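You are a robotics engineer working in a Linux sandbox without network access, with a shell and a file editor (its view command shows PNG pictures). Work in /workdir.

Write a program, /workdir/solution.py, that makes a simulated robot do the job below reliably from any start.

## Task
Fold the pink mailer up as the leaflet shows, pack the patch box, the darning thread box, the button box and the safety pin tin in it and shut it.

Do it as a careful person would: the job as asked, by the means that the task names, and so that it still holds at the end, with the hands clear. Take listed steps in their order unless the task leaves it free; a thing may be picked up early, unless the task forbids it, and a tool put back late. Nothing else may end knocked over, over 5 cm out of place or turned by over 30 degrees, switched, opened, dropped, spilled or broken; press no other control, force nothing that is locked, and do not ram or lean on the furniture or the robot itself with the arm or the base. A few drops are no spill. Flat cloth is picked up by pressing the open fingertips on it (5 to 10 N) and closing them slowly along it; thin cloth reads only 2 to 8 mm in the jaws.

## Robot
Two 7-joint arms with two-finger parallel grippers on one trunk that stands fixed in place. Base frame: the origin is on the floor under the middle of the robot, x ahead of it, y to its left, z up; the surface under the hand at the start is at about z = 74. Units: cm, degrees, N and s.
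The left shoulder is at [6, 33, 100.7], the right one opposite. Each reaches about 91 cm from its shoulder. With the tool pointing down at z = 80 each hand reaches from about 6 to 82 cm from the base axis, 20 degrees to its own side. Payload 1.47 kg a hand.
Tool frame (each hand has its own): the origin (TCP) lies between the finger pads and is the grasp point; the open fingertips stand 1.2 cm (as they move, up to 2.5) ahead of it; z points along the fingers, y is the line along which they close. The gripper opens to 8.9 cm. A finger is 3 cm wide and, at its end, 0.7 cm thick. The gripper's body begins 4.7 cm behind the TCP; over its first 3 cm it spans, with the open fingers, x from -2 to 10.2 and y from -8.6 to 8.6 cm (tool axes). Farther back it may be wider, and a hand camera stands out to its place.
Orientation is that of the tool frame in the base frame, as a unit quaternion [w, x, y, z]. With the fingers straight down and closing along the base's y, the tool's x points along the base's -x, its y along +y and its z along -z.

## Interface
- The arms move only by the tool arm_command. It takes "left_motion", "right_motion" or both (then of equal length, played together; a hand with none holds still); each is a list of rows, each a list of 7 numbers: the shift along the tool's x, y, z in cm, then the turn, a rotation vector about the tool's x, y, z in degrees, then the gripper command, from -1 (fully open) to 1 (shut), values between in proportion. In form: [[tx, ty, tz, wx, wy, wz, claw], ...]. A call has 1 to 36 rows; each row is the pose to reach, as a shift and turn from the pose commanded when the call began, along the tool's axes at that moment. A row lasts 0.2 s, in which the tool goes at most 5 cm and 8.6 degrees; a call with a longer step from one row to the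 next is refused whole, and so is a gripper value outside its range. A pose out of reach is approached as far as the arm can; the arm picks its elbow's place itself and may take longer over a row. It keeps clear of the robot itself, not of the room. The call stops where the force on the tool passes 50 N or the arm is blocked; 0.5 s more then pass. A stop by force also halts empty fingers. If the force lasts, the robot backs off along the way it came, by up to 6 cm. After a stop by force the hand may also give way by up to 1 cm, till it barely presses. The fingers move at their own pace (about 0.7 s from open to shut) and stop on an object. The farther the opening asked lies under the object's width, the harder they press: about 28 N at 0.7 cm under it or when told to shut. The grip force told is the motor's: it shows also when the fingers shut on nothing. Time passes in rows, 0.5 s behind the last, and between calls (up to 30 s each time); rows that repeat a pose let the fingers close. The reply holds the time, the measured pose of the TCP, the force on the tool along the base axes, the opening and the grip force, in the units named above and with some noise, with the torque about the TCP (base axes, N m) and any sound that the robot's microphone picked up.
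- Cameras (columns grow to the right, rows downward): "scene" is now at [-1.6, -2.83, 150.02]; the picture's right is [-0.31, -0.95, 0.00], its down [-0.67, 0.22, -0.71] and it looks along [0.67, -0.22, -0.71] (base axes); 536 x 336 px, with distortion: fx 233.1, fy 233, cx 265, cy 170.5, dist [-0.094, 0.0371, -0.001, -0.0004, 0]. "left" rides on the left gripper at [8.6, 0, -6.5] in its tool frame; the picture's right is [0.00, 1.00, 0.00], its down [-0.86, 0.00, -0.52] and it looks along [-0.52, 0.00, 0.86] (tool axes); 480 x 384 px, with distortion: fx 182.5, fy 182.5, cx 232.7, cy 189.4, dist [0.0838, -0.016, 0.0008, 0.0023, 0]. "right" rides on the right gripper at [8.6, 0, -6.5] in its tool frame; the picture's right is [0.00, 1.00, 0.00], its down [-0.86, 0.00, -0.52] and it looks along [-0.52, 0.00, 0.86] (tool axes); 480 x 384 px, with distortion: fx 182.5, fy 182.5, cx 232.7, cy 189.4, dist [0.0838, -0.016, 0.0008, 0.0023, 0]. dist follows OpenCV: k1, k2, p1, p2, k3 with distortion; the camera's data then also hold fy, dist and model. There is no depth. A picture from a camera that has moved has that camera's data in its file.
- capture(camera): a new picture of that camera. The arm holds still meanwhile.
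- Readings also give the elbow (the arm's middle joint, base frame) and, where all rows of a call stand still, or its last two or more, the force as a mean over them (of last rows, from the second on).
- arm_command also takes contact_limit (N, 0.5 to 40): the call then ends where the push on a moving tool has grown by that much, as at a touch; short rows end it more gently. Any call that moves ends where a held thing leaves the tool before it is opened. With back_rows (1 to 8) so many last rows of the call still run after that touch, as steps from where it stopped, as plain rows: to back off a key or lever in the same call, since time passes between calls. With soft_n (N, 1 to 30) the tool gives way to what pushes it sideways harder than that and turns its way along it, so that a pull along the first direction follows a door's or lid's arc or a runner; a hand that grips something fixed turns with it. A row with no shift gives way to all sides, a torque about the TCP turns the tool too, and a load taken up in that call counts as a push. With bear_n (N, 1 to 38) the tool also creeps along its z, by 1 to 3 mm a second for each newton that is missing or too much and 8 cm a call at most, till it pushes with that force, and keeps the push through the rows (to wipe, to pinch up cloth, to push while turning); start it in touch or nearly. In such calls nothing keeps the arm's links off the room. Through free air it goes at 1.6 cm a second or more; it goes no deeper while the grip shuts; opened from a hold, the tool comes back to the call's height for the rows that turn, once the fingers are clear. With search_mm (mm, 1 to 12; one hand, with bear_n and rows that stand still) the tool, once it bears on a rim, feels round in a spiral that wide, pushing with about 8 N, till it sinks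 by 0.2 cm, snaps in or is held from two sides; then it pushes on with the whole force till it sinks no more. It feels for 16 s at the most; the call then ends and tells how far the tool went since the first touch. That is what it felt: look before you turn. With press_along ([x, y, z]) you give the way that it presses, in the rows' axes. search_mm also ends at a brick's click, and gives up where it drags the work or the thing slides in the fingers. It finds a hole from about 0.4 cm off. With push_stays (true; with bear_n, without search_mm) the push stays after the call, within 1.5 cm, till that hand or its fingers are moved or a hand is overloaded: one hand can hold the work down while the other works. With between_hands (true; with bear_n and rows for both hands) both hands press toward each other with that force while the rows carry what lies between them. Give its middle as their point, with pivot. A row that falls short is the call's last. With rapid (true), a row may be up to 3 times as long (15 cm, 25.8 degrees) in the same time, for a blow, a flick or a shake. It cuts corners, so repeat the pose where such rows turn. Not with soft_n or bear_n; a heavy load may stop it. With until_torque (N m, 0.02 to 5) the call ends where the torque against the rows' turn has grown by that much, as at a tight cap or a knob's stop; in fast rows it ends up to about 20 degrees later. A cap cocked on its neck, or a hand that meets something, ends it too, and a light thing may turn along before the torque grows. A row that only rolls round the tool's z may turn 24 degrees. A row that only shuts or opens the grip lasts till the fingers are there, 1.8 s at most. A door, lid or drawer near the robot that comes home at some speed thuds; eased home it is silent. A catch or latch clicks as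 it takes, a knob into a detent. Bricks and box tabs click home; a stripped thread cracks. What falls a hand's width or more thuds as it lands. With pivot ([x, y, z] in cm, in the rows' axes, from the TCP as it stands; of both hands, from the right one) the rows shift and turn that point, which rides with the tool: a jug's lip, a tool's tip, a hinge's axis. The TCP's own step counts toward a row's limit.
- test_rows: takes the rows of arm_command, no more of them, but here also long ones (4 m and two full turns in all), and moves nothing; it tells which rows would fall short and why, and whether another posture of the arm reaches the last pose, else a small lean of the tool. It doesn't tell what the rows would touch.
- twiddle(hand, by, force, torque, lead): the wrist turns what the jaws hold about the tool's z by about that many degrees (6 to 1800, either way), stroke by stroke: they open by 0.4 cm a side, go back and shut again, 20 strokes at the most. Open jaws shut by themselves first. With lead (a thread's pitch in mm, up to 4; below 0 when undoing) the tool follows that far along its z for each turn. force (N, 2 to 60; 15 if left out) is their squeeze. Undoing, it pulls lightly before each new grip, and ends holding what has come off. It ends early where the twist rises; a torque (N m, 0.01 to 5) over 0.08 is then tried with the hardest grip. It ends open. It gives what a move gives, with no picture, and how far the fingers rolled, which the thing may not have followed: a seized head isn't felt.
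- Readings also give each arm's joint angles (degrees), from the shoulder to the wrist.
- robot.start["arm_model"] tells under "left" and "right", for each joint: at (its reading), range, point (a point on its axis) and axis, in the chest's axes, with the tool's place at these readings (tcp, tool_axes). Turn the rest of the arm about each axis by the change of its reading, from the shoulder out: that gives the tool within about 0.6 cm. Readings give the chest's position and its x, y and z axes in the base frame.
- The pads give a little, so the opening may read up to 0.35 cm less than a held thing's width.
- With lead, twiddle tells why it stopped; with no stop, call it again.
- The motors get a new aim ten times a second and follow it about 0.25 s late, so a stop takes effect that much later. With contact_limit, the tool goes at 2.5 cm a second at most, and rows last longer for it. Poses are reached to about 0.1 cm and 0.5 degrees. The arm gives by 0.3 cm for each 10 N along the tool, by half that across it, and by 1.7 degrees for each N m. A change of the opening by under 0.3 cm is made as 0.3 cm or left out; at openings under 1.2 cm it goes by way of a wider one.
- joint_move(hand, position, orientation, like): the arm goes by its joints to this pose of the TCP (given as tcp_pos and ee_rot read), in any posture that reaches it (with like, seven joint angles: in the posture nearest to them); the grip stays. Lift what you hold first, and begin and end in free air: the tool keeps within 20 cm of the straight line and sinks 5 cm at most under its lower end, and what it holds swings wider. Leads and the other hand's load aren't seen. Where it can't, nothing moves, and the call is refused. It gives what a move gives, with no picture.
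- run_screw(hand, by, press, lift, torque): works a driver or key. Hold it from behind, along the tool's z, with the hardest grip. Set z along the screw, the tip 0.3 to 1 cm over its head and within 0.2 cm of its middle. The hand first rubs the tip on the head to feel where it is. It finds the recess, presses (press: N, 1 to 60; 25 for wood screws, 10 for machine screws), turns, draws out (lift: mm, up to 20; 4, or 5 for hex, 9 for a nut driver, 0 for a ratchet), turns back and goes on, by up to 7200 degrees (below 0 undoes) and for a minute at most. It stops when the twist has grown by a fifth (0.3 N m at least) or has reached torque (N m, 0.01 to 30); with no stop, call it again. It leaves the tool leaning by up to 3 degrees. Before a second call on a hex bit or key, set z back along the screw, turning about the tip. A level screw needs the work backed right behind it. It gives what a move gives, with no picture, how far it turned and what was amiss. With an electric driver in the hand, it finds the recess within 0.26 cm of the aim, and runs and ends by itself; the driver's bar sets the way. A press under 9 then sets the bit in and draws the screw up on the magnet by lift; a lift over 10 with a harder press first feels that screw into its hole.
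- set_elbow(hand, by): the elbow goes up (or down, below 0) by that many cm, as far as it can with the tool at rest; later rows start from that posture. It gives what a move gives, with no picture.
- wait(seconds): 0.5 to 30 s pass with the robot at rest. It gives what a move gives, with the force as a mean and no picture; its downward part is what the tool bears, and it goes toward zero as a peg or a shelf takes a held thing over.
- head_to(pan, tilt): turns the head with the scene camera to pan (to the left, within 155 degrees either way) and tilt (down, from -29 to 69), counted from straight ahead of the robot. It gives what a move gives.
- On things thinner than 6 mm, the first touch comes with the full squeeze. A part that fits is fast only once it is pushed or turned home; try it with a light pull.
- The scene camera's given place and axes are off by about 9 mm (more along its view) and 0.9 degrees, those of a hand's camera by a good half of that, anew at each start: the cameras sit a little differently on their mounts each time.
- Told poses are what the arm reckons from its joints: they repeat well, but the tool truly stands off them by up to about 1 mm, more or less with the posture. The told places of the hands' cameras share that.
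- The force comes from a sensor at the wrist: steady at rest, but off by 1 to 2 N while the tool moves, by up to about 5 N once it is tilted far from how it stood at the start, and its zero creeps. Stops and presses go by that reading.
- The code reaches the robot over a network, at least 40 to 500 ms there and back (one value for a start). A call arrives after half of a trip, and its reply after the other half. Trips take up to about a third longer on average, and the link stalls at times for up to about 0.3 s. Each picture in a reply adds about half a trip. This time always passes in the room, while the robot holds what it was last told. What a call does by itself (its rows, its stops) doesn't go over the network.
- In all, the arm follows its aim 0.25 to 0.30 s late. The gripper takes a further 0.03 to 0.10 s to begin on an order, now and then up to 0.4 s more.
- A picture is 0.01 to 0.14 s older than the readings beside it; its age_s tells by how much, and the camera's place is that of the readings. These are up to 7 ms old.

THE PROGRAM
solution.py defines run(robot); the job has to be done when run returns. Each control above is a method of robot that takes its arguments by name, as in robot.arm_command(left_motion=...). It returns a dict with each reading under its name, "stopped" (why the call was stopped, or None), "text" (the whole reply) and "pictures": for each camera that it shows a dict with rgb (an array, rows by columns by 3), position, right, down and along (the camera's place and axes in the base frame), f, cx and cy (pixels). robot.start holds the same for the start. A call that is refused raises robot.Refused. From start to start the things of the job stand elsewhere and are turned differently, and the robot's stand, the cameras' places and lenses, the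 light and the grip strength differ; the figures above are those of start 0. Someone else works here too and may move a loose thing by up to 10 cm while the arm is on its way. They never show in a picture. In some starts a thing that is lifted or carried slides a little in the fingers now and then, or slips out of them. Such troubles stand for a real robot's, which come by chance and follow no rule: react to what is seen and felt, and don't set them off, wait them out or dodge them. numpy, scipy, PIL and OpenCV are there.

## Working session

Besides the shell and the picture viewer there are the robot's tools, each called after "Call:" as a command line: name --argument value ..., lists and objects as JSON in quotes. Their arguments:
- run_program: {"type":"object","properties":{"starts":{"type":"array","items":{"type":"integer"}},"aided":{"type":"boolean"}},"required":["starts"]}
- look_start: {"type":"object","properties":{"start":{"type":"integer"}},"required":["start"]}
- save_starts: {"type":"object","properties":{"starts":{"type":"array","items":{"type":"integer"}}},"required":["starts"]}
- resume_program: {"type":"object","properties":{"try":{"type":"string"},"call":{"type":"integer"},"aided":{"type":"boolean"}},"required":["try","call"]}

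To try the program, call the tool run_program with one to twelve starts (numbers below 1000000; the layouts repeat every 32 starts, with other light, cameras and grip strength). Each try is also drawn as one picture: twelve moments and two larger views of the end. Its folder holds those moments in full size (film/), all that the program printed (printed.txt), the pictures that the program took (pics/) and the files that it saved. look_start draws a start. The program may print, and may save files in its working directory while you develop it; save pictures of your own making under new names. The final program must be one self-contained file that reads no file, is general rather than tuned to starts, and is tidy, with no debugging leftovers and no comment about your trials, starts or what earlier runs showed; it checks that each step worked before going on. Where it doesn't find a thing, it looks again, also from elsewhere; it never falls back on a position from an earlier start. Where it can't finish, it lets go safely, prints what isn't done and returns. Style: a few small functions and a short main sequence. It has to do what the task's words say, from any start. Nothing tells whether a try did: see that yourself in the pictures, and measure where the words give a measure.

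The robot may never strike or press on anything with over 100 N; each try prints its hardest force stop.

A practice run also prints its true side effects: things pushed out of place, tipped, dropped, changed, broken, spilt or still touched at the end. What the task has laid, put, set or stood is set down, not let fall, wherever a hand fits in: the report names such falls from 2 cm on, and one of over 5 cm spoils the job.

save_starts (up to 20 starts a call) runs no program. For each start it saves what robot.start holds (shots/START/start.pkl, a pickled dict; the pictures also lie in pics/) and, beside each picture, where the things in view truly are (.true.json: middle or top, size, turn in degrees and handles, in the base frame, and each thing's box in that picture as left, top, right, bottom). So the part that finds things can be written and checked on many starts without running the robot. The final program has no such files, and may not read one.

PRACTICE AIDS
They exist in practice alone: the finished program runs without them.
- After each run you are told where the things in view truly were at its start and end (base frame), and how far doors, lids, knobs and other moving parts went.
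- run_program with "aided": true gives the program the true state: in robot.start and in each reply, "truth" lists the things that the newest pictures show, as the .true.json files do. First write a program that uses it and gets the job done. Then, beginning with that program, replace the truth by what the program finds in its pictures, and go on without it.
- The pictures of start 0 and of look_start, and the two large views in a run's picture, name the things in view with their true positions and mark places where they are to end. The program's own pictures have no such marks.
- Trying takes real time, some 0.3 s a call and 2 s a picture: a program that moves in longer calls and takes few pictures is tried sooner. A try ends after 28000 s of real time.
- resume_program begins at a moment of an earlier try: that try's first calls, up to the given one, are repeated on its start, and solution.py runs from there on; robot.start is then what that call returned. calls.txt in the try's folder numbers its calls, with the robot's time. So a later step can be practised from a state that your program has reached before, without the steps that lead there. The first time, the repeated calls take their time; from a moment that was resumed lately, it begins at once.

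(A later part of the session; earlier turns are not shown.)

View /workdir/montage_096.png

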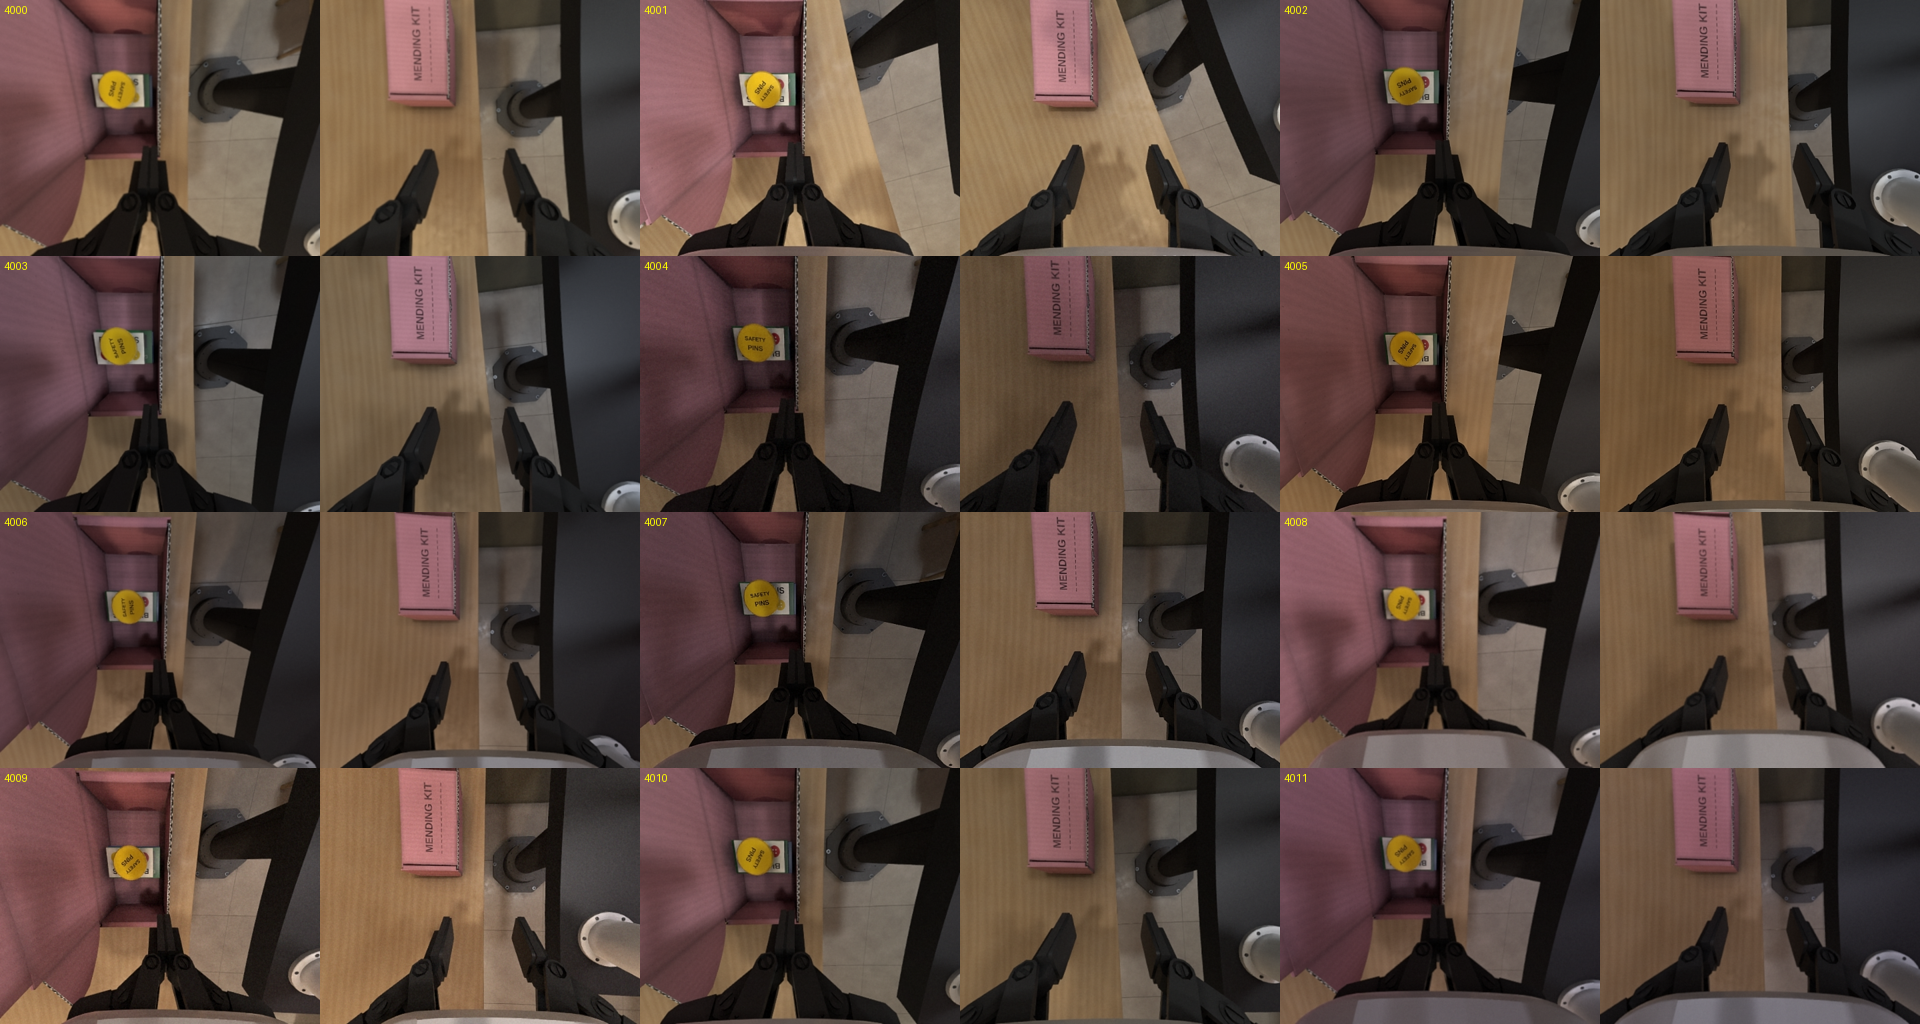

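View /workdir/runs/096_start4001/film.png

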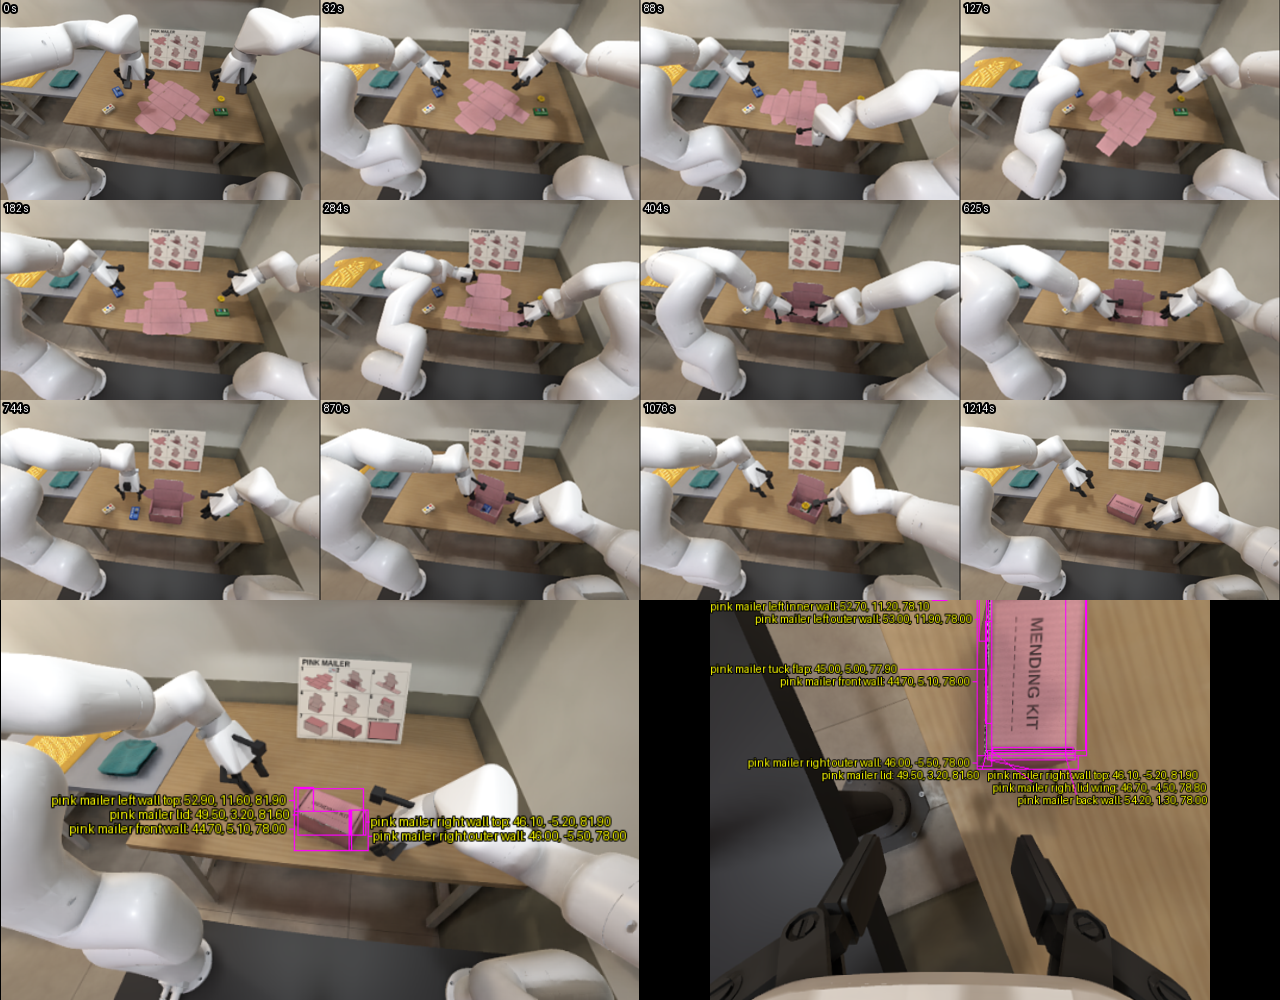

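Call:
run_program --starts '[4012,4013,4014,4015,4016,4017,4018,4019,4020,4021]' --aided false

```text
start 4012: the program ran to its end; ended at 1075 s after 509 calls; force stops 0; side effects: none; picture: runs/097_start4012/film.png
truly, at the start (base frame, cm): pink mailer middle [70.4, -1.2, 74.1], turned 93.0 degrees; patch box middle [67.2, 38.4, 74.8], turned -88.0 degrees; pink mailer inside top [70.0, -1.3, 74.3], turned 93.0 degrees; darning thread box middle [52.9, -35.5, 74.8], turned -124.0 degrees; button box middle [54.8, 32.5, 74.8], turned -89.0 degrees; safety pin tin middle [67.4, -32.1, 74.8], turned -156.0 degrees; pink mailer left lid wing middle [53.3, -13.3, 74.1], turned to 0.0 degrees (shut 90.0, open 0.0); pink mailer tuck flap middle [44.1, -2.8, 74.1], turned to -0.0 degrees (shut 90.0, open 0.0); pink mailer lid middle [52.5, -2.3, 74.1], turned to -0.0 degrees (shut 90.0, open 0.0); pink mailer left back ear middle [62.2, -13.0, 74.1], turned to 0.0 degrees (shut 90.0, open 0.0); pink mailer right lid wing middle [52.0, 8.7, 74.1], turned to 0.0 degrees (shut 90.0, open 0.0); pink mailer back wall middle [61.4, -1.8, 74.1], turned to -0.0 degrees (shut 90.0, open 0.0); pink mailer right back ear middle [60.9, 9.5, 74.1], turned to 0.0 degrees (shut 90.0, open 0.0); pink mailer left wall top middle [71.4, -18.6, 74.1], turned to 0.0 degrees (shut 90.0, open 0.0); pink mailer left inner wall middle [71.6, -22.7, 74.1], turned to 0.0 degrees (shut 90.0, open 0.0); pink mailer left outer wall middle [71.1, -14.4, 74.1], turned to -0.0 degrees (shut 90.0, open 0.0)
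truly, at the end (base frame, cm): pink mailer right wall top middle [49.9, -10.0, 81.9], turned to 87.2 degrees (shut 90.0, open 0.0); pink mailer left wall top middle [49.7, 8.1, 81.9], turned to 86.5 degrees (shut 90.0, open 0.0); pink mailer right outer wall middle [49.9, -10.3, 78.0], turned to 89.7 degrees (shut 90.0, open 0.0); pink mailer right lid wing middle [50.2, -9.0, 78.8], turned to 93.2 degrees (shut 90.0, open 0.0); pink mailer right inner wall middle [49.9, -9.6, 78.1], turned to 92.2 degrees (shut 90.0, open 0.0); pink mailer left outer wall middle [49.7, 8.4, 78.0], turned to 89.7 degrees (shut 90.0, open 0.0); pink mailer left lid wing middle [50.0, 7.2, 78.8], turned to 91.9 degrees (shut 90.0, open 0.0); pink mailer left inner wall middle [49.7, 7.7, 78.1], turned to 93.0 degrees (shut 90.0, open 0.0); pink mailer lid middle [49.9, -1.0, 81.6], turned to 91.5 degrees (shut 90.0, open 0.0); pink mailer front wall middle [44.6, -1.0, 78.0], turned to 89.3 degrees (shut 90.0, open 0.0); pink mailer tuck flap middle [44.9, -1.0, 77.9], turned to 88.2 degrees (shut 90.0, open 0.0); pink mailer back wall middle [54.9, -0.9, 78.0], turned to 91.0 degrees (shut 90.0, open 0.0)
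truly, parts that move: pink mailer left lid wing turns from 90 (shut) to 0 (open) degrees: 0 at the start, 0 to 159.8 on the way, 91.9 at the end; pink mailer tuck flap turns from 90 (shut) to 0 (open) degrees: -0 at the start, -0 to 125.6 on the way, 88.2 at the end; pink mailer lid turns from 90 (shut) to 0 (open) degrees: -0 at the start, -0.5 to 91.5 on the way, 91.5 at the end; pink mailer left back ear turns from 90 (shut) to 0 (open) degrees: 0 at the start, -69.7 to 145.1 on the way, 89.5 at the end; pink mailer right lid wing turns from 90 (shut) to 0 (open) degrees: 0 at the start, 0 to 161.9 on the way, 93.2 at the end; pink mailer back wall turns from 90 (shut) to 0 (open) degrees: -0 at the start, -0 to 160 on the way, 91 at the end; pink mailer right back ear turns from 90 (shut) to 0 (open) degrees: 0 at the start, -65.4 to 146.1 on the way, 89.5 at the end; pink mailer left wall top turns from 90 (shut) to 0 (open) degrees: 0 at the start, -0.1 to 96.3 on the way, 86.5 at the end
The mailer is folded, packed and shut.

start 4013: the program ran to its end; ended at 989 s after 489 calls; force stops 0; side effects: none; picture: runs/097_start4013/film.png
truly, at the start (base frame, cm): pink mailer middle [58.9, -7.7, 74.1], turned 137.0 degrees; patch box middle [63.9, 19.6, 74.8], turned -3.0 degrees; pink mailer inside top [58.6, -8.0, 74.3], turned 137.0 degrees; darning thread box middle [50.5, -42.3, 74.8], turned -96.0 degrees; button box middle [48.5, 20.1, 74.8], turned 155.0 degrees; safety pin tin middle [63.5, -40.6, 74.8], turned -173.0 degrees; pink mailer right inner wall middle [43.2, 6.9, 74.1], turned to 0.0 degrees (shut 90.0, open 0.0); pink mailer right wall top middle [46.2, 4.1, 74.1], turned to 0.0 degrees (shut 90.0, open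 0.0); pink mailer right outer wall middle [49.3, 1.3, 74.1], turned to -0.0 degrees (shut 90.0, open 0.0); pink mailer right front ear middle [56.7, 6.4, 74.1], turned to -0.0 degrees (shut 90.0, open 0.0); pink mailer tuck flap middle [40.9, -27.0, 74.1], turned to -0.0 degrees (shut 90.0, open 0.0); pink mailer right back ear middle [44.6, -6.5, 74.1], turned to 0.0 degrees (shut 90.0, open 0.0); pink mailer lid middle [46.7, -20.8, 74.1], turned to -0.0 degrees (shut 90.0, open 0.0); pink mailer right lid wing middle [38.8, -13.1, 74.1], turned to 0.0 degrees (shut 90.0, open 0.0); pink mailer left lid wing middle [54.9, -28.2, 74.1], turned to 0.0 degrees (shut 90.0, open 0.0); pink mailer front wall middle [65.0, -1.2, 74.1], turned to 0.0 degrees (shut 90.0, open 0.0)
truly, at the end (base frame, cm): pink mailer right wall top middle [45.8, -19.5, 81.9], turned to 87.5 degrees (shut 90.0, open 0.0); pink mailer left wall top middle [46.1, -1.4, 81.9], turned to 86.8 degrees (shut 90.0, open 0.0); pink mailer right outer wall middle [45.8, -19.8, 78.0], turned to 89.7 degrees (shut 90.0, open 0.0); pink mailer right lid wing middle [46.1, -18.6, 78.8], turned to 91.3 degrees (shut 90.0, open 0.0); pink mailer right inner wall middle [45.8, -19.1, 78.1], turned to 91.9 degrees (shut 90.0, open 0.0); pink mailer left outer wall middle [46.1, -1.1, 78.0], turned to 89.7 degrees (shut 90.0, open 0.0); pink mailer left lid wing middle [46.4, -2.3, 78.8], turned to 91.6 degrees (shut 90.0, open 0.0); pink mailer left inner wall middle [46.1, -1.8, 78.1], turned to 92.7 degrees (shut 90.0, open 0.0); pink mailer lid middle [46.0, -10.4, 81.6], turned to 91.5 degrees (shut 90.0, open 0.0); pink mailer front wall middle [40.8, -10.3, 78.0], turned to 89.3 degrees (shut 90.0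, open 0.0); pink mailer tuck flap middle [41.1, -10.3, 77.9], turned to 88.2 degrees (shut 90.0, open 0.0); pink mailer back wall middle [51.0, -10.5, 78.0], turned to 91.0 degrees (shut 90.0, open 0.0)
truly, parts that move: pink mailer right inner wall turns from 90 (shut) to 0 (open) degrees: 0 at the start, 0 to 111.2 on the way, 91.9 at the end; pink mailer right wall top turns from 90 (shut) to 0 (open) degrees: 0 at the start, -1 to 98 on the way, 87.5 at the end; pink mailer right outer wall turns from 90 (shut) to 0 (open) degrees: -0 at the start, -0 to 90.2 on the way, 89.7 at the end; pink mailer right front ear turns from 90 (shut) to 0 (open) degrees: -0 at the start, -24.8 to 149.9 on the way, 89.5 at the end; pink mailer tuck flap turns from 90 (shut) to 0 (open) degrees: -0 at the start, -0.6 to 124.4 on the way, 88.2 at the end; pink mailer right back ear turns from 90 (shut) to 0 (open) degrees: 0 at the start, -68.8 to 146.6 on the way, 89.5 at the end; pink mailer lid turns from 90 (shut) to 0 (open) degrees: -0 at the start, -0.3 to 91.5 on the way, 91.5 at the end; pink mailer right lid wing turns from 90 (shut) to 0 (open) degrees: 0 at the start, 0 to 159.4 on the way, 91.3 at the end
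An item slipped out of the fingers.
Trouble trying to pack the safety pin tin: it is not in the box.
The mailer is folded, packed and shut.

start 4014: the program ran to its end; ended at 850 s after 436 calls; force stops 0; side effects: none; picture: runs/097_start4014/film.png
truly, at the start (base frame, cm): pink mailer middle [54.1, -8.2, 74.1], turned -146.0 degrees; patch box middle [59.3, 27.4, 74.8], turned -71.0 degrees; pink mailer inside top [54.3, -8.5, 74.3], turned -146.0 degrees; darning thread box middle [41.1, -44.3, 74.8], turned 76.0 degrees; button box middle [45.2, 20.1, 74.8], turned 164.0 degrees; safety pin tin middle [52.6, -40.5, 74.8], turned 69.0 degrees; pink mailer front wall middle [49.1, -0.7, 74.1], turned to 0.0 degrees (shut 90.0, open 0.0); pink mailer left front ear middle [58.6, 5.4, 74.1], turned to -0.0 degrees (shut 90.0, open 0.0); pink mailer right back ear middle [49.6, -21.8, 74.1], turned to 0.0 degrees (shut 90.0, open 0.0); pink mailer right wall top middle [39.6, -17.8, 74.1], turned to 0.0 degrees (shut 90.0, open 0.0); pink mailer right outer wall middle [43.1, -15.5, 74.1], turned to -0.0 degrees (shut 90.0, open 0.0); pink mailer right inner wall middle [36.2, -20.1, 74.1], turned to 0.0 degrees (shut 90.0, open 0.0); pink mailer right lid wing middle [54.8, -29.0, 74.1], turned to 0.0 degrees (shut 90.0, open 0.0); pink mailer right front ear middle [39.8, -7.1, 74.1], turned to -0.0 degrees (shut 90.0, open 0.0); pink mailer back wall middle [59.1, -15.7, 74.1], turned to -0.0 degrees (shut 90.0, open 0.0); pink mailer left outer wall middle [65.1, -0.9, 74.1], turned to -0.0 degrees (shut 90.0, open 0.0)
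truly, at the end (base frame, cm): pink mailer right wall top middle [47.7, -19.6, 81.9], turned to 88.4 degrees (shut 90.0, open 0.0); pink mailer left wall top middle [47.7, -1.6, 81.9], turned to 88.8 degrees (shut 90.0, open 0.0); pink mailer right outer wall middle [47.7, -20.0, 78.0], turned to 89.7 degrees (shut 90.0, open 0.0); pink mailer right lid wing middle [48.0, -18.7, 78.8], turned to 91.4 degrees (shut 90.0, open 0.0); pink mailer right inner wall middle [47.7, -19.3, 78.1], turned to 91.1 degrees (shut 90.0, open 0.0); pink mailer left outer wall middle [47.6, -1.3, 78.0], turned to 89.7 degrees (shut 90.0, open 0.0); pink mailer left lid wing middle [47.9, -2.5, 78.8], turned to 92.1 degrees (shut 90.0, open 0.0); pink mailer lid middle [47.7, -10.6, 81.6], turned to 91.5 degrees (shut 90.0, open 0.0); pink mailer front wall middle [42.5, -10.6, 78.0], turned to 89.3 degrees (shut 90.0, open 0.0); pink mailer tuck flap middle [42.8, -10.6, 77.9], turned to 88.2 degrees (shut 90.0, open 0.0); pink mailer back wall middle [52.8, -10.6, 78.0], turned to 91.0 degrees (shut 90.0, open 0.0)
truly, parts that move: pink mailer front wall turns from 90 (shut) to 0 (open) degrees: 0 at the start, 0 to 147.1 on the way, 89.3 at the end; pink mailer left front ear turns from 90 (shut) to 0 (open) degrees: -0 at the start, -24.4 to 149.9 on the way, 89.5 at the end; pink mailer right back ear turns from 90 (shut) to 0 (open) degrees: 0 at the start, -68.8 to 141.9 on the way, 89.5 at the end; pink mailer right wall top turns from 90 (shut) to 0 (open) degrees: 0 at the start, -0.9 to 97.9 on the way, 88.4 at the end; pink mailer right outer wall turns from 90 (shut) to 0 (open) degrees: -0 at the start, -0 to 90.2 on the way, 89.7 at the end; pink mailer right inner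 wall turns from 90 (shut) to 0 (open) degrees: 0 at the start, 0 to 109.5 on the way, 91.1 at the end; pink mailer right lid wing turns from 90 (shut) to 0 (open) degrees: 0 at the start, 0 to 159.5 on the way, 91.4 at the end; pink mailer right front ear turns from 90 (shut) to 0 (open) degrees: -0 at the start, -24.4 to 152.3 on the way, 89.5 at the end
The mailer is folded, packed and shut.

start 4015: the program ran to its end; ended at 484 s after 236 calls; force stops 0; side effects: kit mailer front is still touched; kit mailer left front ear is still touched; picture: runs/097_start4015/film.png
truly, at the start (base frame, cm): pink mailer middle [56.7, 1.1, 74.1], turned -61.0 degrees; patch box middle [69.6, 31.5, 74.8], turned 116.0 degrees; pink mailer inside top [57.1, 1.3, 74.3], turned -61.0 degrees; darning thread box middle [53.6, -37.4, 74.8], turned -97.0 degrees; button box middle [58.5, 25.1, 74.8], turned 58.0 degrees; safety pin tin middle [69.1, -41.7, 74.8], turned 70.0 degrees; pink mailer left inner wall middle [46.4, 20.0, 74.1], turned to 0.0 degrees (shut 90.0, open 0.0); pink mailer left wall top middle [48.4, 16.4, 74.1], turned to 0.0 degrees (shut 90.0, open 0.0); pink mailer left outer wall middle [50.4, 12.7, 74.1], turned to -0.0 degrees (shut 90.0, open 0.0); pink mailer left back ear middle [59.1, 15.2, 74.1], turned to 0.0 degrees (shut 90.0, open 0.0); pink mailer right front ear middle [54.3, -13.0, 74.1], turned to -0.0 degrees (shut 90.0, open 0.0); pink mailer left front ear middle [43.5, 6.8, 74.1], turned to -0.0 degrees (shut 90.0, open 0.0); pink mailer front wall middle [48.8, -3.2, 74.1], turned to -0.0 degrees (shut 90.0, open 0.0); pink mailer left lid wing middle [67.0, 19.3, 74.1], turned to 0.0 degrees (shut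 90.0, open 0.0); pink mailer back wall middle [64.6, 5.4, 74.1], turned to -0.0 degrees (shut 90.0, open 0.0); pink mailer right outer wall middle [63.0, -10.5, 74.1], turned to -0.0 degrees (shut 90.0, open 0.0)
truly, at the end (base frame, cm): pink mailer middle [43.0, -16.3, 84.5], turned -91.0 degrees; patch box middle [69.6, 31.5, 74.8], turned 116.0 degrees; darning thread box middle [53.6, -37.4, 74.8], turned -97.0 degrees; button box middle [58.6, 25.2, 74.8], turned 59.0 degrees; pink mailer left front ear middle [40.2, -5.1, 91.8], turned to 14.0 degrees (shut 90.0, open 0.0); pink mailer front wall middle [39.5, -16.3, 91.9], turned to 49.4 degrees (shut 90.0, open 0.0); pink mailer left outer wall middle [43.3, -3.1, 84.6], turned to -0.0 degrees (shut 90.0, open 0.0); pink mailer left back ear middle [48.9, -7.1, 84.9], turned to 82.6 degrees (shut 90.0, open 0.0); pink mailer left wall top middle [43.4, 1.1, 84.6], turned to 0.1 degrees (shut 90.0, open 0.0); pink mailer right front ear middle [41.6, -25.4, 91.6], turned to 86.6 degrees (shut 90.0, open 0.0); pink mailer back wall middle [50.1, -16.4, 83.0], turned to 74.8 degrees (shut 90.0, open 0.0); pink mailer left inner wall middle [43.4, 5.2, 84.6], turned to -0.1 degrees (shut 90.0, open 0.0); pink mailer left lid wing middle [57.7, -5.6, 87.6], turned to 0.5 degrees (shut 90.0, open 0.0); pink mailer lid middle [57.6, -16.6, 87.6], turned to 0.4 degrees (shut 90.0, open 0.0); pink mailer right back ear middle [48.6, -25.7, 84.8], turned to 82.3 degrees (shut 90.0, open 0.0); pink mailer right outer wall middle [42.8, -29.5, 84.4], turned to 0.0 degrees (shut 90.0, open 0.0)
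truly, parts that move: pink mailer left inner wall turns from 90 (shut) to 0 (open) degrees: 0 at the start, -0.3 to 0 on the way, -0.1 at the end; pink mailer left wall top turns from 90 (shut) to 0 (open) degrees: 0 at the start, 0 to 0.2 on the way, 0.1 at the end; pink mailer left outer wall turns from 90 (shut) to 0 (open) degrees: -0 at the start, -0 to 3.8 on the way, -0 at the end; pink mailer left back ear turns from 90 (shut) to 0 (open) degrees: 0 at the start, -69.4 to 145.2 on the way, 82.6 at the end; pink mailer right front ear turns from 90 (shut) to 0 (open) degrees: -0 at the start, -25.9 to 151.9 on the way, 86.6 at the end; pink mailer left front ear turns from 90 (shut) to 0 (open) degrees: -0 at the start, -25.9 to 146.2 on the way, 14 at the end; pink mailer front wall turns from 90 (shut) to 0 (open) degrees: -0 at the start, -0.6 to 147.6 on the way, 49.4 at the end; pink mailer left lid wing turns from 90 (shut) to 0 (open) degrees: 0 at the start, 0 to 0.6 on the way, 0.5 at the end
Trouble trying to fold and latch the left side: the side wall is not between the fingers.
Trouble trying to fold and latch the left side: the front wall is not between the fingers.
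Trouble trying to fold and latch the left side: the mailer is not in sight.
Trouble trying to fold and latch the left side: the mailer is not in sight.
Trouble trying to fold and latch the left side: the mailer is not in sight.
Trouble trying to fold and latch the left side: the mailer is not in sight.
Not done: fold and latch the left side; fold and latch the right side; pack the patch box; pack the darning thread box; pack the button box; pack the safety pin tin; fold the left wing; fold the right wing; fold the tuck flap; clear the hands; shut the lid

start 4016: the program ran to its end; ended at 878 s after 428 calls; force stops 0; side effects: none; picture: runs/097_start4016/film.png
truly, at the start (base frame, cm): pink mailer middle [50.7, -15.9, 74.2], turned -137.0 degrees; patch box middle [58.2, 23.4, 74.8], turned -105.0 degrees; pink mailer inside top [50.9, -16.2, 74.3], turned -137.0 degrees; darning thread box middle [42.5, -45.4, 74.8], turned -52.0 degrees; button box middle [42.9, 21.3, 74.8], turned 103.0 degrees; safety pin tin middle [53.6, -43.0, 74.8], turned -27.0 degrees; pink mailer right back ear middle [48.4, -30.1, 74.2], turned to -0.0 degrees (shut 90.0, open 0.0); pink mailer right lid wing middle [54.6, -36.4, 74.2], turned to -0.0 degrees (shut 90.0, open 0.0); pink mailer right outer wall middle [41.0, -24.9, 74.2], turned to -0.0 degrees (shut 90.0, open 0.0); pink mailer right wall top middle [37.9, -27.7, 74.2], turned to -0.0 degrees (shut 90.0, open 0.0); pink mailer right inner wall middle [34.9, -30.5, 74.2], turned to -0.0 degrees (shut 90.0, open 0.0); pink mailer back wall middle [56.8, -22.6, 74.2], turned to -0.0 degrees (shut 90.0, open 0.0); pink mailer lid middle [62.8, -29.0, 74.2], turned to 0.0 degrees (shut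 90.0, open 0.0); pink mailer right front ear middle [36.4, -17.1, 74.2], turned to -0.0 degrees (shut 90.0, open 0.0); pink mailer tuck flap middle [68.5, -35.2, 74.1], turned to 0.0 degrees (shut 90.0, open 0.0); pink mailer left front ear middle [52.9, -1.8, 74.2], turned to -0.0 degrees (shut 90.0, open 0.0)
truly, at the end (base frame, cm): pink mailer right wall top middle [46.1, -20.1, 81.9], turned to 87.3 degrees (shut 90.0, open 0.0); pink mailer left wall top middle [47.0, -2.1, 81.9], turned to 88.0 degrees (shut 90.0, open 0.0); pink mailer right outer wall middle [46.1, -20.5, 78.0], turned to 89.7 degrees (shut 90.0, open 0.0); pink mailer right lid wing middle [46.4, -19.2, 78.8], turned to 93.4 degrees (shut 90.0, open 0.0); pink mailer right inner wall middle [46.1, -19.8, 78.1], turned to 92.1 degrees (shut 90.0, open 0.0); pink mailer left outer wall middle [47.0, -1.8, 78.0], turned to 89.7 degrees (shut 90.0, open 0.0); pink mailer left lid wing middle [47.3, -3.0, 78.8], turned to 91.4 degrees (shut 90.0, open 0.0); pink mailer lid middle [46.6, -11.1, 81.6], turned to 91.4 degrees (shut 90.0, open 0.0); pink mailer front wall middle [41.4, -10.9, 78.0], turned to 89.3 degrees (shut 90.0, open 0.0); pink mailer tuck flap middle [41.7, -10.9, 77.9], turned to 88.3 degrees (shut 90.0, open 0.0); pink mailer back wall middle [51.6, -11.4, 78.0], turned to 91.0 degrees (shut 90.0, open 0.0)
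truly, parts that move: pink mailer right back ear turns from 90 (shut) to 0 (open) degrees: -0 at the start, -69.4 to 148.6 on the way, 89.5 at the end; pink mailer right lid wing turns from 90 (shut) to 0 (open) degrees: -0 at the start, -0 to 163 on the way, 93.4 at the end; pink mailer right outer wall turns from 90 (shut) to 0 (open) degrees: -0 at the start, -0 to 90.3 on the way, 89.7 at the end; pink mailer right wall top turns from 90 (shut) to 0 (open) degrees: -0 at the start, -1 to 98 on the way, 87.3 at the end; pink mailer right inner wall turns from 90 (shut) to 0 (open) degrees: -0 at the start, -0 to 109.7 on the way, 92.1 at the end; pink mailer back wall turns from 90 (shut) to 0 (open) degrees: -0 at the start, -0 to 160 on the way, 91 at the end; pink mailer lid turns from 90 (shut) to 0 (open) degrees: 0 at the start, -0.8 to 91.5 on the way, 91.4 at the end; pink mailer right front ear turns from 90 (shut) to 0 (open) degrees: -0 at the start, -27.3 to 149.5 on the way, 89.5 at the end
The mailer is folded, packed and shut.

start 4017: the program ran to its end; ended at 903 s after 459 calls; force stops 0; side effects: none; picture: runs/097_start4017/film.png
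truly, at the start (base frame, cm): pink mailer middle [51.8, -5.0, 74.1], turned -90.0 degrees; patch box middle [60.6, 33.1, 74.8], turned 17.0 degrees; pink mailer inside top [52.2, -5.0, 74.3], turned -90.0 degrees; darning thread box middle [49.6, -35.6, 74.8], turned -172.0 degrees; button box middle [47.4, 32.9, 74.8], turned 1.0 degrees; safety pin tin middle [60.4, -34.4, 74.8], turned -56.0 degrees; pink mailer right back ear middle [60.7, -16.3, 74.1], turned to 0.0 degrees (shut 90.0, open 0.0); pink mailer right wall top middle [51.8, -22.4, 74.1], turned to 0.0 degrees (shut 90.0, open 0.0); pink mailer right inner wall middle [51.8, -26.5, 74.1], turned to 0.0 degrees (shut 90.0, open 0.0); pink mailer right lid wing middle [69.5, -16.0, 74.1], turned to 0.0 degrees (shut 90.0, open 0.0); pink mailer right outer wall middle [51.8, -18.2, 74.1], turned to -0.0 degrees (shut 90.0, open 0.0); pink mailer back wall middle [60.8, -5.0, 74.1], turned to -0.0 degrees (shut 90.0, open 0.0); pink mailer right front ear middle [43.0, -16.3, 74.1], turned to -0.0 degrees (shut 90.0, open 0.0); pink mailer lid middle [69.6, -5.0, 74.1], turned to -0.0 degrees (shut 90.0, open 0.0); pink mailer left inner wall middle [51.8, 16.5, 74.1], turned to 0.0 degrees (shut 90.0, open 0.0); pink mailer tuck flap middle [78.1, -5.0, 74.1], turned to -0.0 degrees (shut 90.0, open 0.0)
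truly, at the end (base frame, cm): pink mailer right wall top middle [46.3, -10.8, 81.9], turned to 88.6 degrees (shut 90.0, open 0.0); pink mailer left wall top middle [48.0, 7.2, 81.9], turned to 88.3 degrees (shut 90.0, open 0.0); pink mailer right outer wall middle [46.3, -11.1, 78.0], turned to 89.7 degrees (shut 90.0, open 0.0); pink mailer right lid wing middle [46.7, -9.9, 78.8], turned to 92.4 degrees (shut 90.0, open 0.0); pink mailer left outer wall middle [48.0, 7.5, 78.0], turned to 89.7 degrees (shut 90.0, open 0.0); pink mailer left lid wing middle [48.2, 6.3, 78.8], turned to 90.9 degrees (shut 90.0, open 0.0); pink mailer left inner wall middle [48.0, 6.8, 78.1], turned to 91.1 degrees (shut 90.0, open 0.0); pink mailer lid middle [47.2, -1.8, 81.6], turned to 91.5 degrees (shut 90.0, open 0.0); pink mailer front wall middle [42.0, -1.3, 78.0], turned to 89.3 degrees (shut 90.0, open 0.0); pink mailer tuck flap middle [42.3, -1.3, 77.9], turned to 88.2 degrees (shut 90.0, open 0.0); pink mailer back wall middle [52.2, -2.2, 78.0], turned to 91.0 degrees (shut 90.0, open 0.0)
truly, parts that move: pink mailer right back ear turns from 90 (shut) to 0 (open) degrees: 0 at the start, -66.5 to 144.4 on the way, 89.5 at the end; pink mailer right wall top turns from 90 (shut) to 0 (open) degrees: 0 at the start, -0.9 to 98 on the way, 88.6 at the end; pink mailer right inner wall turns from 90 (shut) to 0 (open) degrees: 0 at the start, 0 to 109.6 on the way, 90.9 at the end; pink mailer right lid wing turns from 90 (shut) to 0 (open) degrees: 0 at the start, 0 to 161 on the way, 92.4 at the end; pink mailer right outer wall turns from 90 (shut) to 0 (open) degrees: -0 at the start, -0 to 90.3 on the way, 89.7 at the end; pink mailer back wall turns from 90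 (shut) to 0 (open) degrees: -0 at the start, -0 to 159.9 on the way, 91 at the end; pink mailer right front ear turns from 90 (shut) to 0 (open) degrees: -0 at the start, -25.9 to 150.4 on the way, 89.5 at the end; pink mailer lid turns from 90 (shut) to 0 (open) degrees: -0 at the start, -0.5 to 91.5 on the way, 91.5 at the end
An item slipped out of the fingers.
Trouble trying to pack the button box: it is not in the box.
The mailer is folded, packed and shut.

start 4018: the program ran to its end; ended at 1005 s after 493 calls; force stops 0; side effects: none; picture: runs/097_start4018/film.png
truly, at the start (base frame, cm): pink mailer middle [68.7, 1.2, 74.1], turned 52.0 degrees; patch box middle [66.4, 39.7, 74.8], turned 4.0 degrees; pink mailer inside top [68.4, 1.5, 74.3], turned 52.0 degrees; darning thread box middle [56.1, -38.0, 74.8], turned 40.0 degrees; button box middle [48.2, 43.6, 74.8], turned 57.0 degrees; safety pin tin middle [68.5, -38.6, 74.8], turned -67.0 degrees; pink mailer tuck flap middle [47.9, 17.4, 74.1], turned to -0.0 degrees (shut 90.0, open 0.0); pink mailer lid middle [54.6, 12.2, 74.1], turned to -0.0 degrees (shut 90.0, open 0.0); pink mailer left inner wall middle [55.5, -15.7, 74.1], turned to 0.0 degrees (shut 90.0, open 0.0); pink mailer left lid wing middle [47.9, 3.4, 74.1], turned to 0.0 degrees (shut 90.0, open 0.0); pink mailer left wall top middle [58.0, -12.5, 74.1], turned to 0.0 degrees (shut 90.0, open 0.0); pink mailer left back ear middle [54.8, -2.2, 74.1], turned to 0.0 degrees (shut 90.0, open 0.0); pink mailer left outer wall middle [60.6, -9.2, 74.1], turned to -0.0 degrees (shut 90.0, open 0.0); pink mailer right lid wing middle [61.5, 20.8, 74.1], turned to 0.0 degrees (shut 90.0, open 0.0);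 pink mailer back wall middle [61.6, 6.8, 74.1], turned to -0.0 degrees (shut 90.0, open 0.0); pink mailer left front ear middle [68.7, -13.1, 74.1], turned to -0.0 degrees (shut 90.0, open 0.0)
truly, at the end (base frame, cm): pink mailer right wall top middle [50.5, -9.0, 81.9], turned to 89.9 degrees (shut 90.0, open 0.0); pink mailer left wall top middle [50.4, 9.0, 81.9], turned to 87.4 degrees (shut 90.0, open 0.0); pink mailer right outer wall middle [50.5, -9.4, 78.0], turned to 89.7 degrees (shut 90.0, open 0.0); pink mailer right lid wing middle [50.8, -8.1, 78.8], turned to 93.0 degrees (shut 90.0, open 0.0); pink mailer left outer wall middle [50.4, 9.3, 78.0], turned to 89.7 degrees (shut 90.0, open 0.0); pink mailer left lid wing middle [50.7, 8.1, 78.8], turned to 91.8 degrees (shut 90.0, open 0.0); pink mailer left inner wall middle [50.4, 8.6, 78.1], turned to 92.1 degrees (shut 90.0, open 0.0); pink mailer lid middle [50.5, 0.0, 81.6], turned to 91.5 degrees (shut 90.0, open 0.0); pink mailer front wall middle [45.3, 0.0, 78.0], turned to 89.3 degrees (shut 90.0, open 0.0); pink mailer tuck flap middle [45.6, 0.0, 77.9], turned to 88.2 degrees (shut 90.0, open 0.0); pink mailer back wall middle [55.5, 0.0, 78.0], turned to 91.0 degrees (shut 90.0, open 0.0)
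truly, parts that move: pink mailer tuck flap turns from 90 (shut) to 0 (open) degrees: -0 at the start, -0 to 126.5 on the way, 88.2 at the end; pink mailer lid turns from 90 (shut) to 0 (open) degrees: -0 at the start, -0.9 to 91.5 on the way, 91.5 at the end; pink mailer left inner wall turns from 90 (shut) to 0 (open) degrees: 0 at the start, -0.1 to 109.7 on the way, 92.1 at the end; pink mailer left lid wing turns from 90 (shut) to 0 (open) degrees: 0 at the start, 0 to 159.4 on the way, 91.8 at the end; pink mailer left wall top turns from 90 (shut) to 0 (open) degrees: 0 at the start, 0 to 93.8 on the way, 87.4 at the end; pink mailer left back ear turns from 90 (shut) to 0 (open) degrees: 0 at the start, -67.8 to 143.4 on the way, 89.5 at the end; pink mailer left outer wall turns from 90 (shut) to 0 (open) degrees: -0 at the start, -0 to 90.3 on the way, 89.7 at the end; pink mailer right lid wing turns from 90 (shut) to 0 (open) degrees: 0 at the start, 0 to 162 on the way, 93 at the end
The mailer is folded, packed and shut.

start 4019: the program ran to its end; ended at 912 s after 444 calls; force stops 0; side effects: none; picture: runs/097_start4019/film.png
truly, at the start (base frame, cm): pink mailer middle [46.8, 5.0, 74.1], turned -90.0 degrees; patch box middle [56.3, 35.4, 74.8], turned 68.0 degrees; pink mailer inside top [47.2, 5.0, 74.3], turned -90.0 degrees; darning thread box middle [42.7, -28.8, 74.8], turned -16.0 degrees; button box middle [43.5, 37.6, 74.8], turned 9.0 degrees; safety pin tin middle [53.8, -26.7, 74.8], turned 160.0 degrees; pink mailer right wall top middle [46.8, -12.4, 74.1], turned to 0.0 degrees (shut 90.0, open 0.0); pink mailer right outer wall middle [46.8, -8.2, 74.1], turned to -0.0 degrees (shut 90.0,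 open 0.0); pink mailer right inner wall middle [46.8, -16.5, 74.1], turned to 0.0 degrees (shut 90.0, open 0.0); pink mailer right front ear middle [37.9, -6.3, 74.1], turned to -0.0 degrees (shut 90.0, open 0.0); pink mailer left outer wall middle [46.8, 18.2, 74.1], turned to -0.0 degrees (shut 90.0, open 0.0); pink mailer left front ear middle [37.9, 16.3, 74.1], turned to -0.0 degrees (shut 90.0, open 0.0); pink mailer left wall top middle [46.8, 22.4, 74.1], turned to 0.0 degrees (shut 90.0, open 0.0); pink mailer right back ear middle [55.7, -6.3, 74.1], turned to 0.0 degrees (shut 90.0, open 0.0); pink mailer left inner wall middle [46.8, 26.5, 74.1], turned to 0.0 degrees (shut 90.0, open 0.0); pink mailer left back ear middle [55.7, 16.3, 74.1], turned to 0.0 degrees (shut 90.0, open 0.0)
truly, at the end (base frame, cm): pink mailer right wall top middle [46.0, -6.0, 81.9], turned to 89.0 degrees (shut 90.0, open 0.0); pink mailer left wall top middle [47.4, 12.0, 81.9], turned to 87.9 degrees (shut 90.0, open 0.0); pink mailer right outer wall middle [46.0, -6.3, 78.0], turned to 89.7 degrees (shut 90.0, open 0.0); pink mailer right lid wing middle [46.3, -5.0, 78.8], turned to 92.7 degrees (shut 90.0, open 0.0); pink mailer right inner wall middle [46.0, -5.6, 78.1], turned to 90.5 degrees (shut 90.0, open 0.0); pink mailer left outer wall middle [47.4, 12.4, 78.0], turned to 89.7 degrees (shut 90.0, open 0.0); pink mailer left lid wing middle [47.6, 11.1, 78.8], turned to 91.8 degrees (shut 90.0, open 0.0); pink mailer lid middle [46.7, 3.0, 81.6], turned to 91.4 degrees (shut 90.0, open 0.0); pink mailer front wall middle [41.5, 3.4, 78.0], turned to 89.3 degrees (shut 90.0, open 0.0); pink mailer tuck flap middle [41.8, 3.4, 77.9], turned to 88.3 degrees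 (shut 90.0, open 0.0); pink mailer back wall middle [51.7, 2.7, 78.0], turned to 91.0 degrees (shut 90.0, open 0.0)
truly, parts that move: pink mailer right wall top turns from 90 (shut) to 0 (open) degrees: 0 at the start, -1 to 98.1 on the way, 89 at the end; pink mailer right outer wall turns from 90 (shut) to 0 (open) degrees: -0 at the start, -0 to 90.3 on the way, 89.7 at the end; pink mailer right inner wall turns from 90 (shut) to 0 (open) degrees: 0 at the start, 0 to 109.1 on the way, 90.5 at the end; pink mailer right front ear turns from 90 (shut) to 0 (open) degrees: -0 at the start, -23.8 to 153.2 on the way, 89.5 at the end; pink mailer left outer wall turns from 90 (shut) to 0 (open) degrees: -0 at the start, -0 to 90.3 on the way, 89.7 at the end; pink mailer left front ear turns from 90 (shut) to 0 (open) degrees: -0 at the start, -23.8 to 150.2 on the way, 89.5 at the end; pink mailer left wall top turns from 90 (shut) to 0 (open) degrees: 0 at the start, 0 to 97.9 on the way, 87.9 at the end; pink mailer right back ear turns from 90 (shut) to 0 (open) degrees: 0 at the start, -54.2 to 145.9 on the way, 89.5 at the end
An item slipped out of the fingers.
Trouble trying to pack the safety pin tin: it is not in the box.
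The mailer is folded, packed and shut.

start 4020: the program ran to its end; ended at 817 s after 403 calls; force stops 0; side effects: none; picture: runs/097_start4020/film.png
truly, at the start (base frame, cm): pink mailer middle [46.8, 0.0, 74.1], turned -90.0 degrees; patch box middle [53.9, 31.8, 74.8], turned 95.0 degrees; pink mailer inside top [47.2, 0.0, 74.3], turned -90.0 degrees; darning thread box middle [45.4, -39.1, 74.8], turned 116.0 degrees; button box middle [42.6, 39.4, 74.8], turned -50.0 degrees; safety pin tin middle [59.6, -31.6, 74.8], turned -107.0 degrees; pink mailer right wall top middle [46.8, -17.4, 74.1], turned to 0.0 degrees (shut 90.0, open 0.0); pink mailer right inner wall middle [46.8, -21.5, 74.1], turned to 0.0 degrees (shut 90.0, open 0.0); pink mailer right outer wall middle [46.8, -13.2, 74.1], turned to -0.0 degrees (shut 90.0, open 0.0); pink mailer right front ear middle [38.0, -11.3, 74.1], turned to -0.0 degrees (shut 90.0, open 0.0); pink mailer right back ear middle [55.7, -11.3, 74.1], turned to 0.0 degrees (shut 90.0, open 0.0); pink mailer left inner wall middle [46.8, 21.5, 74.1], turned to 0.0 degrees (shut 90.0, open 0.0); pink mailer left wall top middle [46.8, 17.4, 74.1], turned to 0.0 degrees (shut 90.0, open 0.0); pink mailer left outer wall middle [46.8, 13.2, 74.1], turned to -0.0 degrees (shut 90.0, open 0.0); pink mailer left front ear middle [37.9, 11.3, 74.1], turned to -0.0 degrees (shut 90.0, open 0.0); pink mailer front wall middle [37.8, 0.0, 74.1], turned to -0.0 degrees (shut 90.0, open 0.0)
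truly, at the end (base frame, cm): pink mailer right wall top middle [46.5, -9.1, 81.9], turned to 87.9 degrees (shut 90.0, open 0.0); pink mailer left wall top middle [47.3, 8.9, 81.9], turned to 86.4 degrees (shut 90.0, open 0.0); pink mailer right outer wall middle [46.4, -9.5, 78.0], turned to 89.7 degrees (shut 90.0, open 0.0); pink mailer right lid wing middle [46.8, -8.2, 78.8], turned to 92.0 degrees (shut 90.0, open 0.0); pink mailer right inner wall middle [46.5, -8.7, 78.1], turned to 91.6 degrees (shut 90.0, open 0.0); pink mailer left outer wall middle [47.4, 9.2, 78.0], turned to 89.7 degrees (shut 90.0, open 0.0); pink mailer left lid wing middle [47.6, 7.9, 78.8], turned to 92.6 degrees (shut 90.0, open 0.0); pink mailer left inner wall middle [47.3, 8.5, 78.1], turned to 93.0 degrees (shut 90.0, open 0.0); pink mailer lid middle [46.9, -0.1, 81.6], turned to 91.4 degrees (shut 90.0, open 0.0); pink mailer front wall middle [41.7, 0.1, 78.0], turned to 89.3 degrees (shut 90.0, open 0.0); pink mailer tuck flap middle [42.0, 0.1, 77.9], turned to 88.3 degrees (shut 90.0, open 0.0); pink mailer back wall middle [52.0, -0.4, 78.0], turned to 91.0 degrees (shut 90.0, open 0.0)
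truly, parts that move: pink mailer right wall top turns from 90 (shut) to 0 (open) degrees: 0 at the start, -1 to 98.1 on the way, 87.9 at the end; pink mailer right inner wall turns from 90 (shut) to 0 (open) degrees: 0 at the start, 0 to 109.3 on the way, 91.6 at the end; pink mailer right outer wall turns from 90 (shut) to 0 (open) degrees: -0 at the start, -0 to 90.3 on the way, 89.7 at the end; pink mailer right front ear turns from 90 (shut) to 0 (open) degrees: -0 at the start, -22.7 to 150.7 on the way, 89.5 at the end; pink mailer right back ear turns from 90 (shut) to 0 (open) degrees: 0 at the start, -69.1 to 146.1 on the way, 89.5 at the end; pink mailer left inner wall turns from 90 (shut) to 0 (open) degrees: 0 at the start, 0 to 110.2 on the way, 93 at the end; pink mailer left wall top turns from 90 (shut) to 0 (open) degrees: 0 at the start, 0 to 95.8 on the way, 86.4 at the end; pink mailer left outer wall turns from 90 (shut) to 0 (open) degrees: -0 at the start, -0 to 90.3 on the way, 89.7 at the end
The mailer is folded, packed and shut.

start 4021: the program ran to its end; ended at 927 s after 417 calls; force stops 0; side effects: none; picture: runs/097_start4021/film.png
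truly, at the start (base frame, cm): pink mailer middle [51.8, -10.0, 74.1], turned -90.0 degrees; patch box middle [63.7, 21.0, 74.8], turned 4.0 degrees; pink mailer inside top [52.2, -10.0, 74.3], turned -90.0 degrees; darning thread box middle [50.2, -44.9, 74.8], turned -98.0 degrees; button box middle [45.7, 22.4, 74.8], turned 156.0 degrees; safety pin tin middle [60.5, -39.3, 74.8], turned 83.0 degrees; pink mailer left inner wall middle [51.8, 11.5, 74.1], turned to 0.0 degrees (shut 90.0, open 0.0); pink mailer left wall top middle [51.8, 7.4, 74.1], turned to 0.0 degrees (shut 90.0, open 0.0); pink mailer left front ear middle [42.9, 1.3, 74.1], turned to -0.0 degrees (shut 90.0, open 0.0); pink mailer left outer wall middle [51.8, 3.2, 74.1], turned to -0.0 degrees (shut 90.0, open 0.0); pink mailer right inner wall middle [51.8, -31.5, 74.1], turned to 0.0 degrees (shut 90.0, open 0.0); pink mailer right wall top middle [51.8, -27.4, 74.1], turned to 0.0 degrees (shut 90.0, open 0.0); pink mailer right front ear middle [43.0, -21.3, 74.1], turned to -0.0 degrees (shut 90.0, open 0.0); pink mailer right outer wall middle [51.8, -23.2, 74.1], turned to -0.0 degrees (shut 90.0, open 0.0); pink mailer left back ear middle [60.6, 1.3, 74.1], turned to 0.0 degrees (shut 90.0, open 0.0); pink mailer front wall middle [42.8, -10.0, 74.1], turned to -0.0 degrees (shut 90.0, open 0.0)
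truly, at the end (base frame, cm): pink mailer right wall top middle [45.6, -18.5, 81.9], turned to 88.4 degrees (shut 90.0, open 0.0); pink mailer left wall top middle [47.3, -0.5, 81.9], turned to 87.5 degrees (shut 90.0, open 0.0); pink mailer right outer wall middle [45.6, -18.8, 78.0], turned to 89.7 degrees (shut 90.0, open 0.0); pink mailer right lid wing middle [46.0, -17.7, 78.8], turned to 91.3 degrees (shut 90.0, open 0.0); pink mailer right inner wall middle [45.7, -18.1, 78.1], turned to 91.1 degrees (shut 90.0, open 0.0); pink mailer left outer wall middle [47.3, -0.2, 78.0], turned to 89.7 degrees (shut 90.0, open 0.0); pink mailer left lid wing middle [47.4, -1.7, 78.8], turned to 95.7 degrees (shut 90.0, open 0.0); pink mailer lid middle [46.5, -9.5, 81.6], turned to 91.5 degrees (shut 90.0, open 0.0); pink mailer front wall middle [41.3, -9.0, 78.0], turned to 89.3 degrees (shut 90.0, open 0.0); pink mailer tuck flap middle [41.6, -9.1, 77.9], turned to 88.2 degrees (shut 90.0, open 0.0); pink mailer back wall middle [51.5, -10.0, 78.0], turned to 91.0 degrees (shut 90.0, open 0.0)
truly, parts that move: pink mailer left inner wall turns from 90 (shut) to 0 (open) degrees: 0 at the start, 0 to 106.3 on the way, 91.9 at the end; pink mailer left wall top turns from 90 (shut) to 0 (open) degrees: 0 at the start, 0 to 95.9 on the way, 87.5 at the end; pink mailer left front ear turns from 90 (shut) to 0 (open) degrees: -0 at the start, -24.2 to 149.8 on the way, 89.5 at the end; pink mailer left outer wall turns from 90 (shut) to 0 (open) degrees: -0 at the start, -0 to 90.3 on the way, 89.7 at the end; pink mailer right inner wall turns from 90 (shut) to 0 (open) degrees: 0 at the start, 0 to 110.4 on the way, 91.1 at the end; pink mailer right wall top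 turns from 90 (shut) to 0 (open) degrees: 0 at the start, -0.8 to 97.9 on the way, 88.4 at the end; pink mailer right front ear turns from 90 (shut) to 0 (open) degrees: -0 at the start, -24.2 to 149.5 on the way, 89.5 at the end; pink mailer right outer wall turns from 90 (shut) to 0 (open) degrees: -0 at the start, -0 to 90.3 on the way, 89.7 at the end
The mailer is folded, packed and shut.
```

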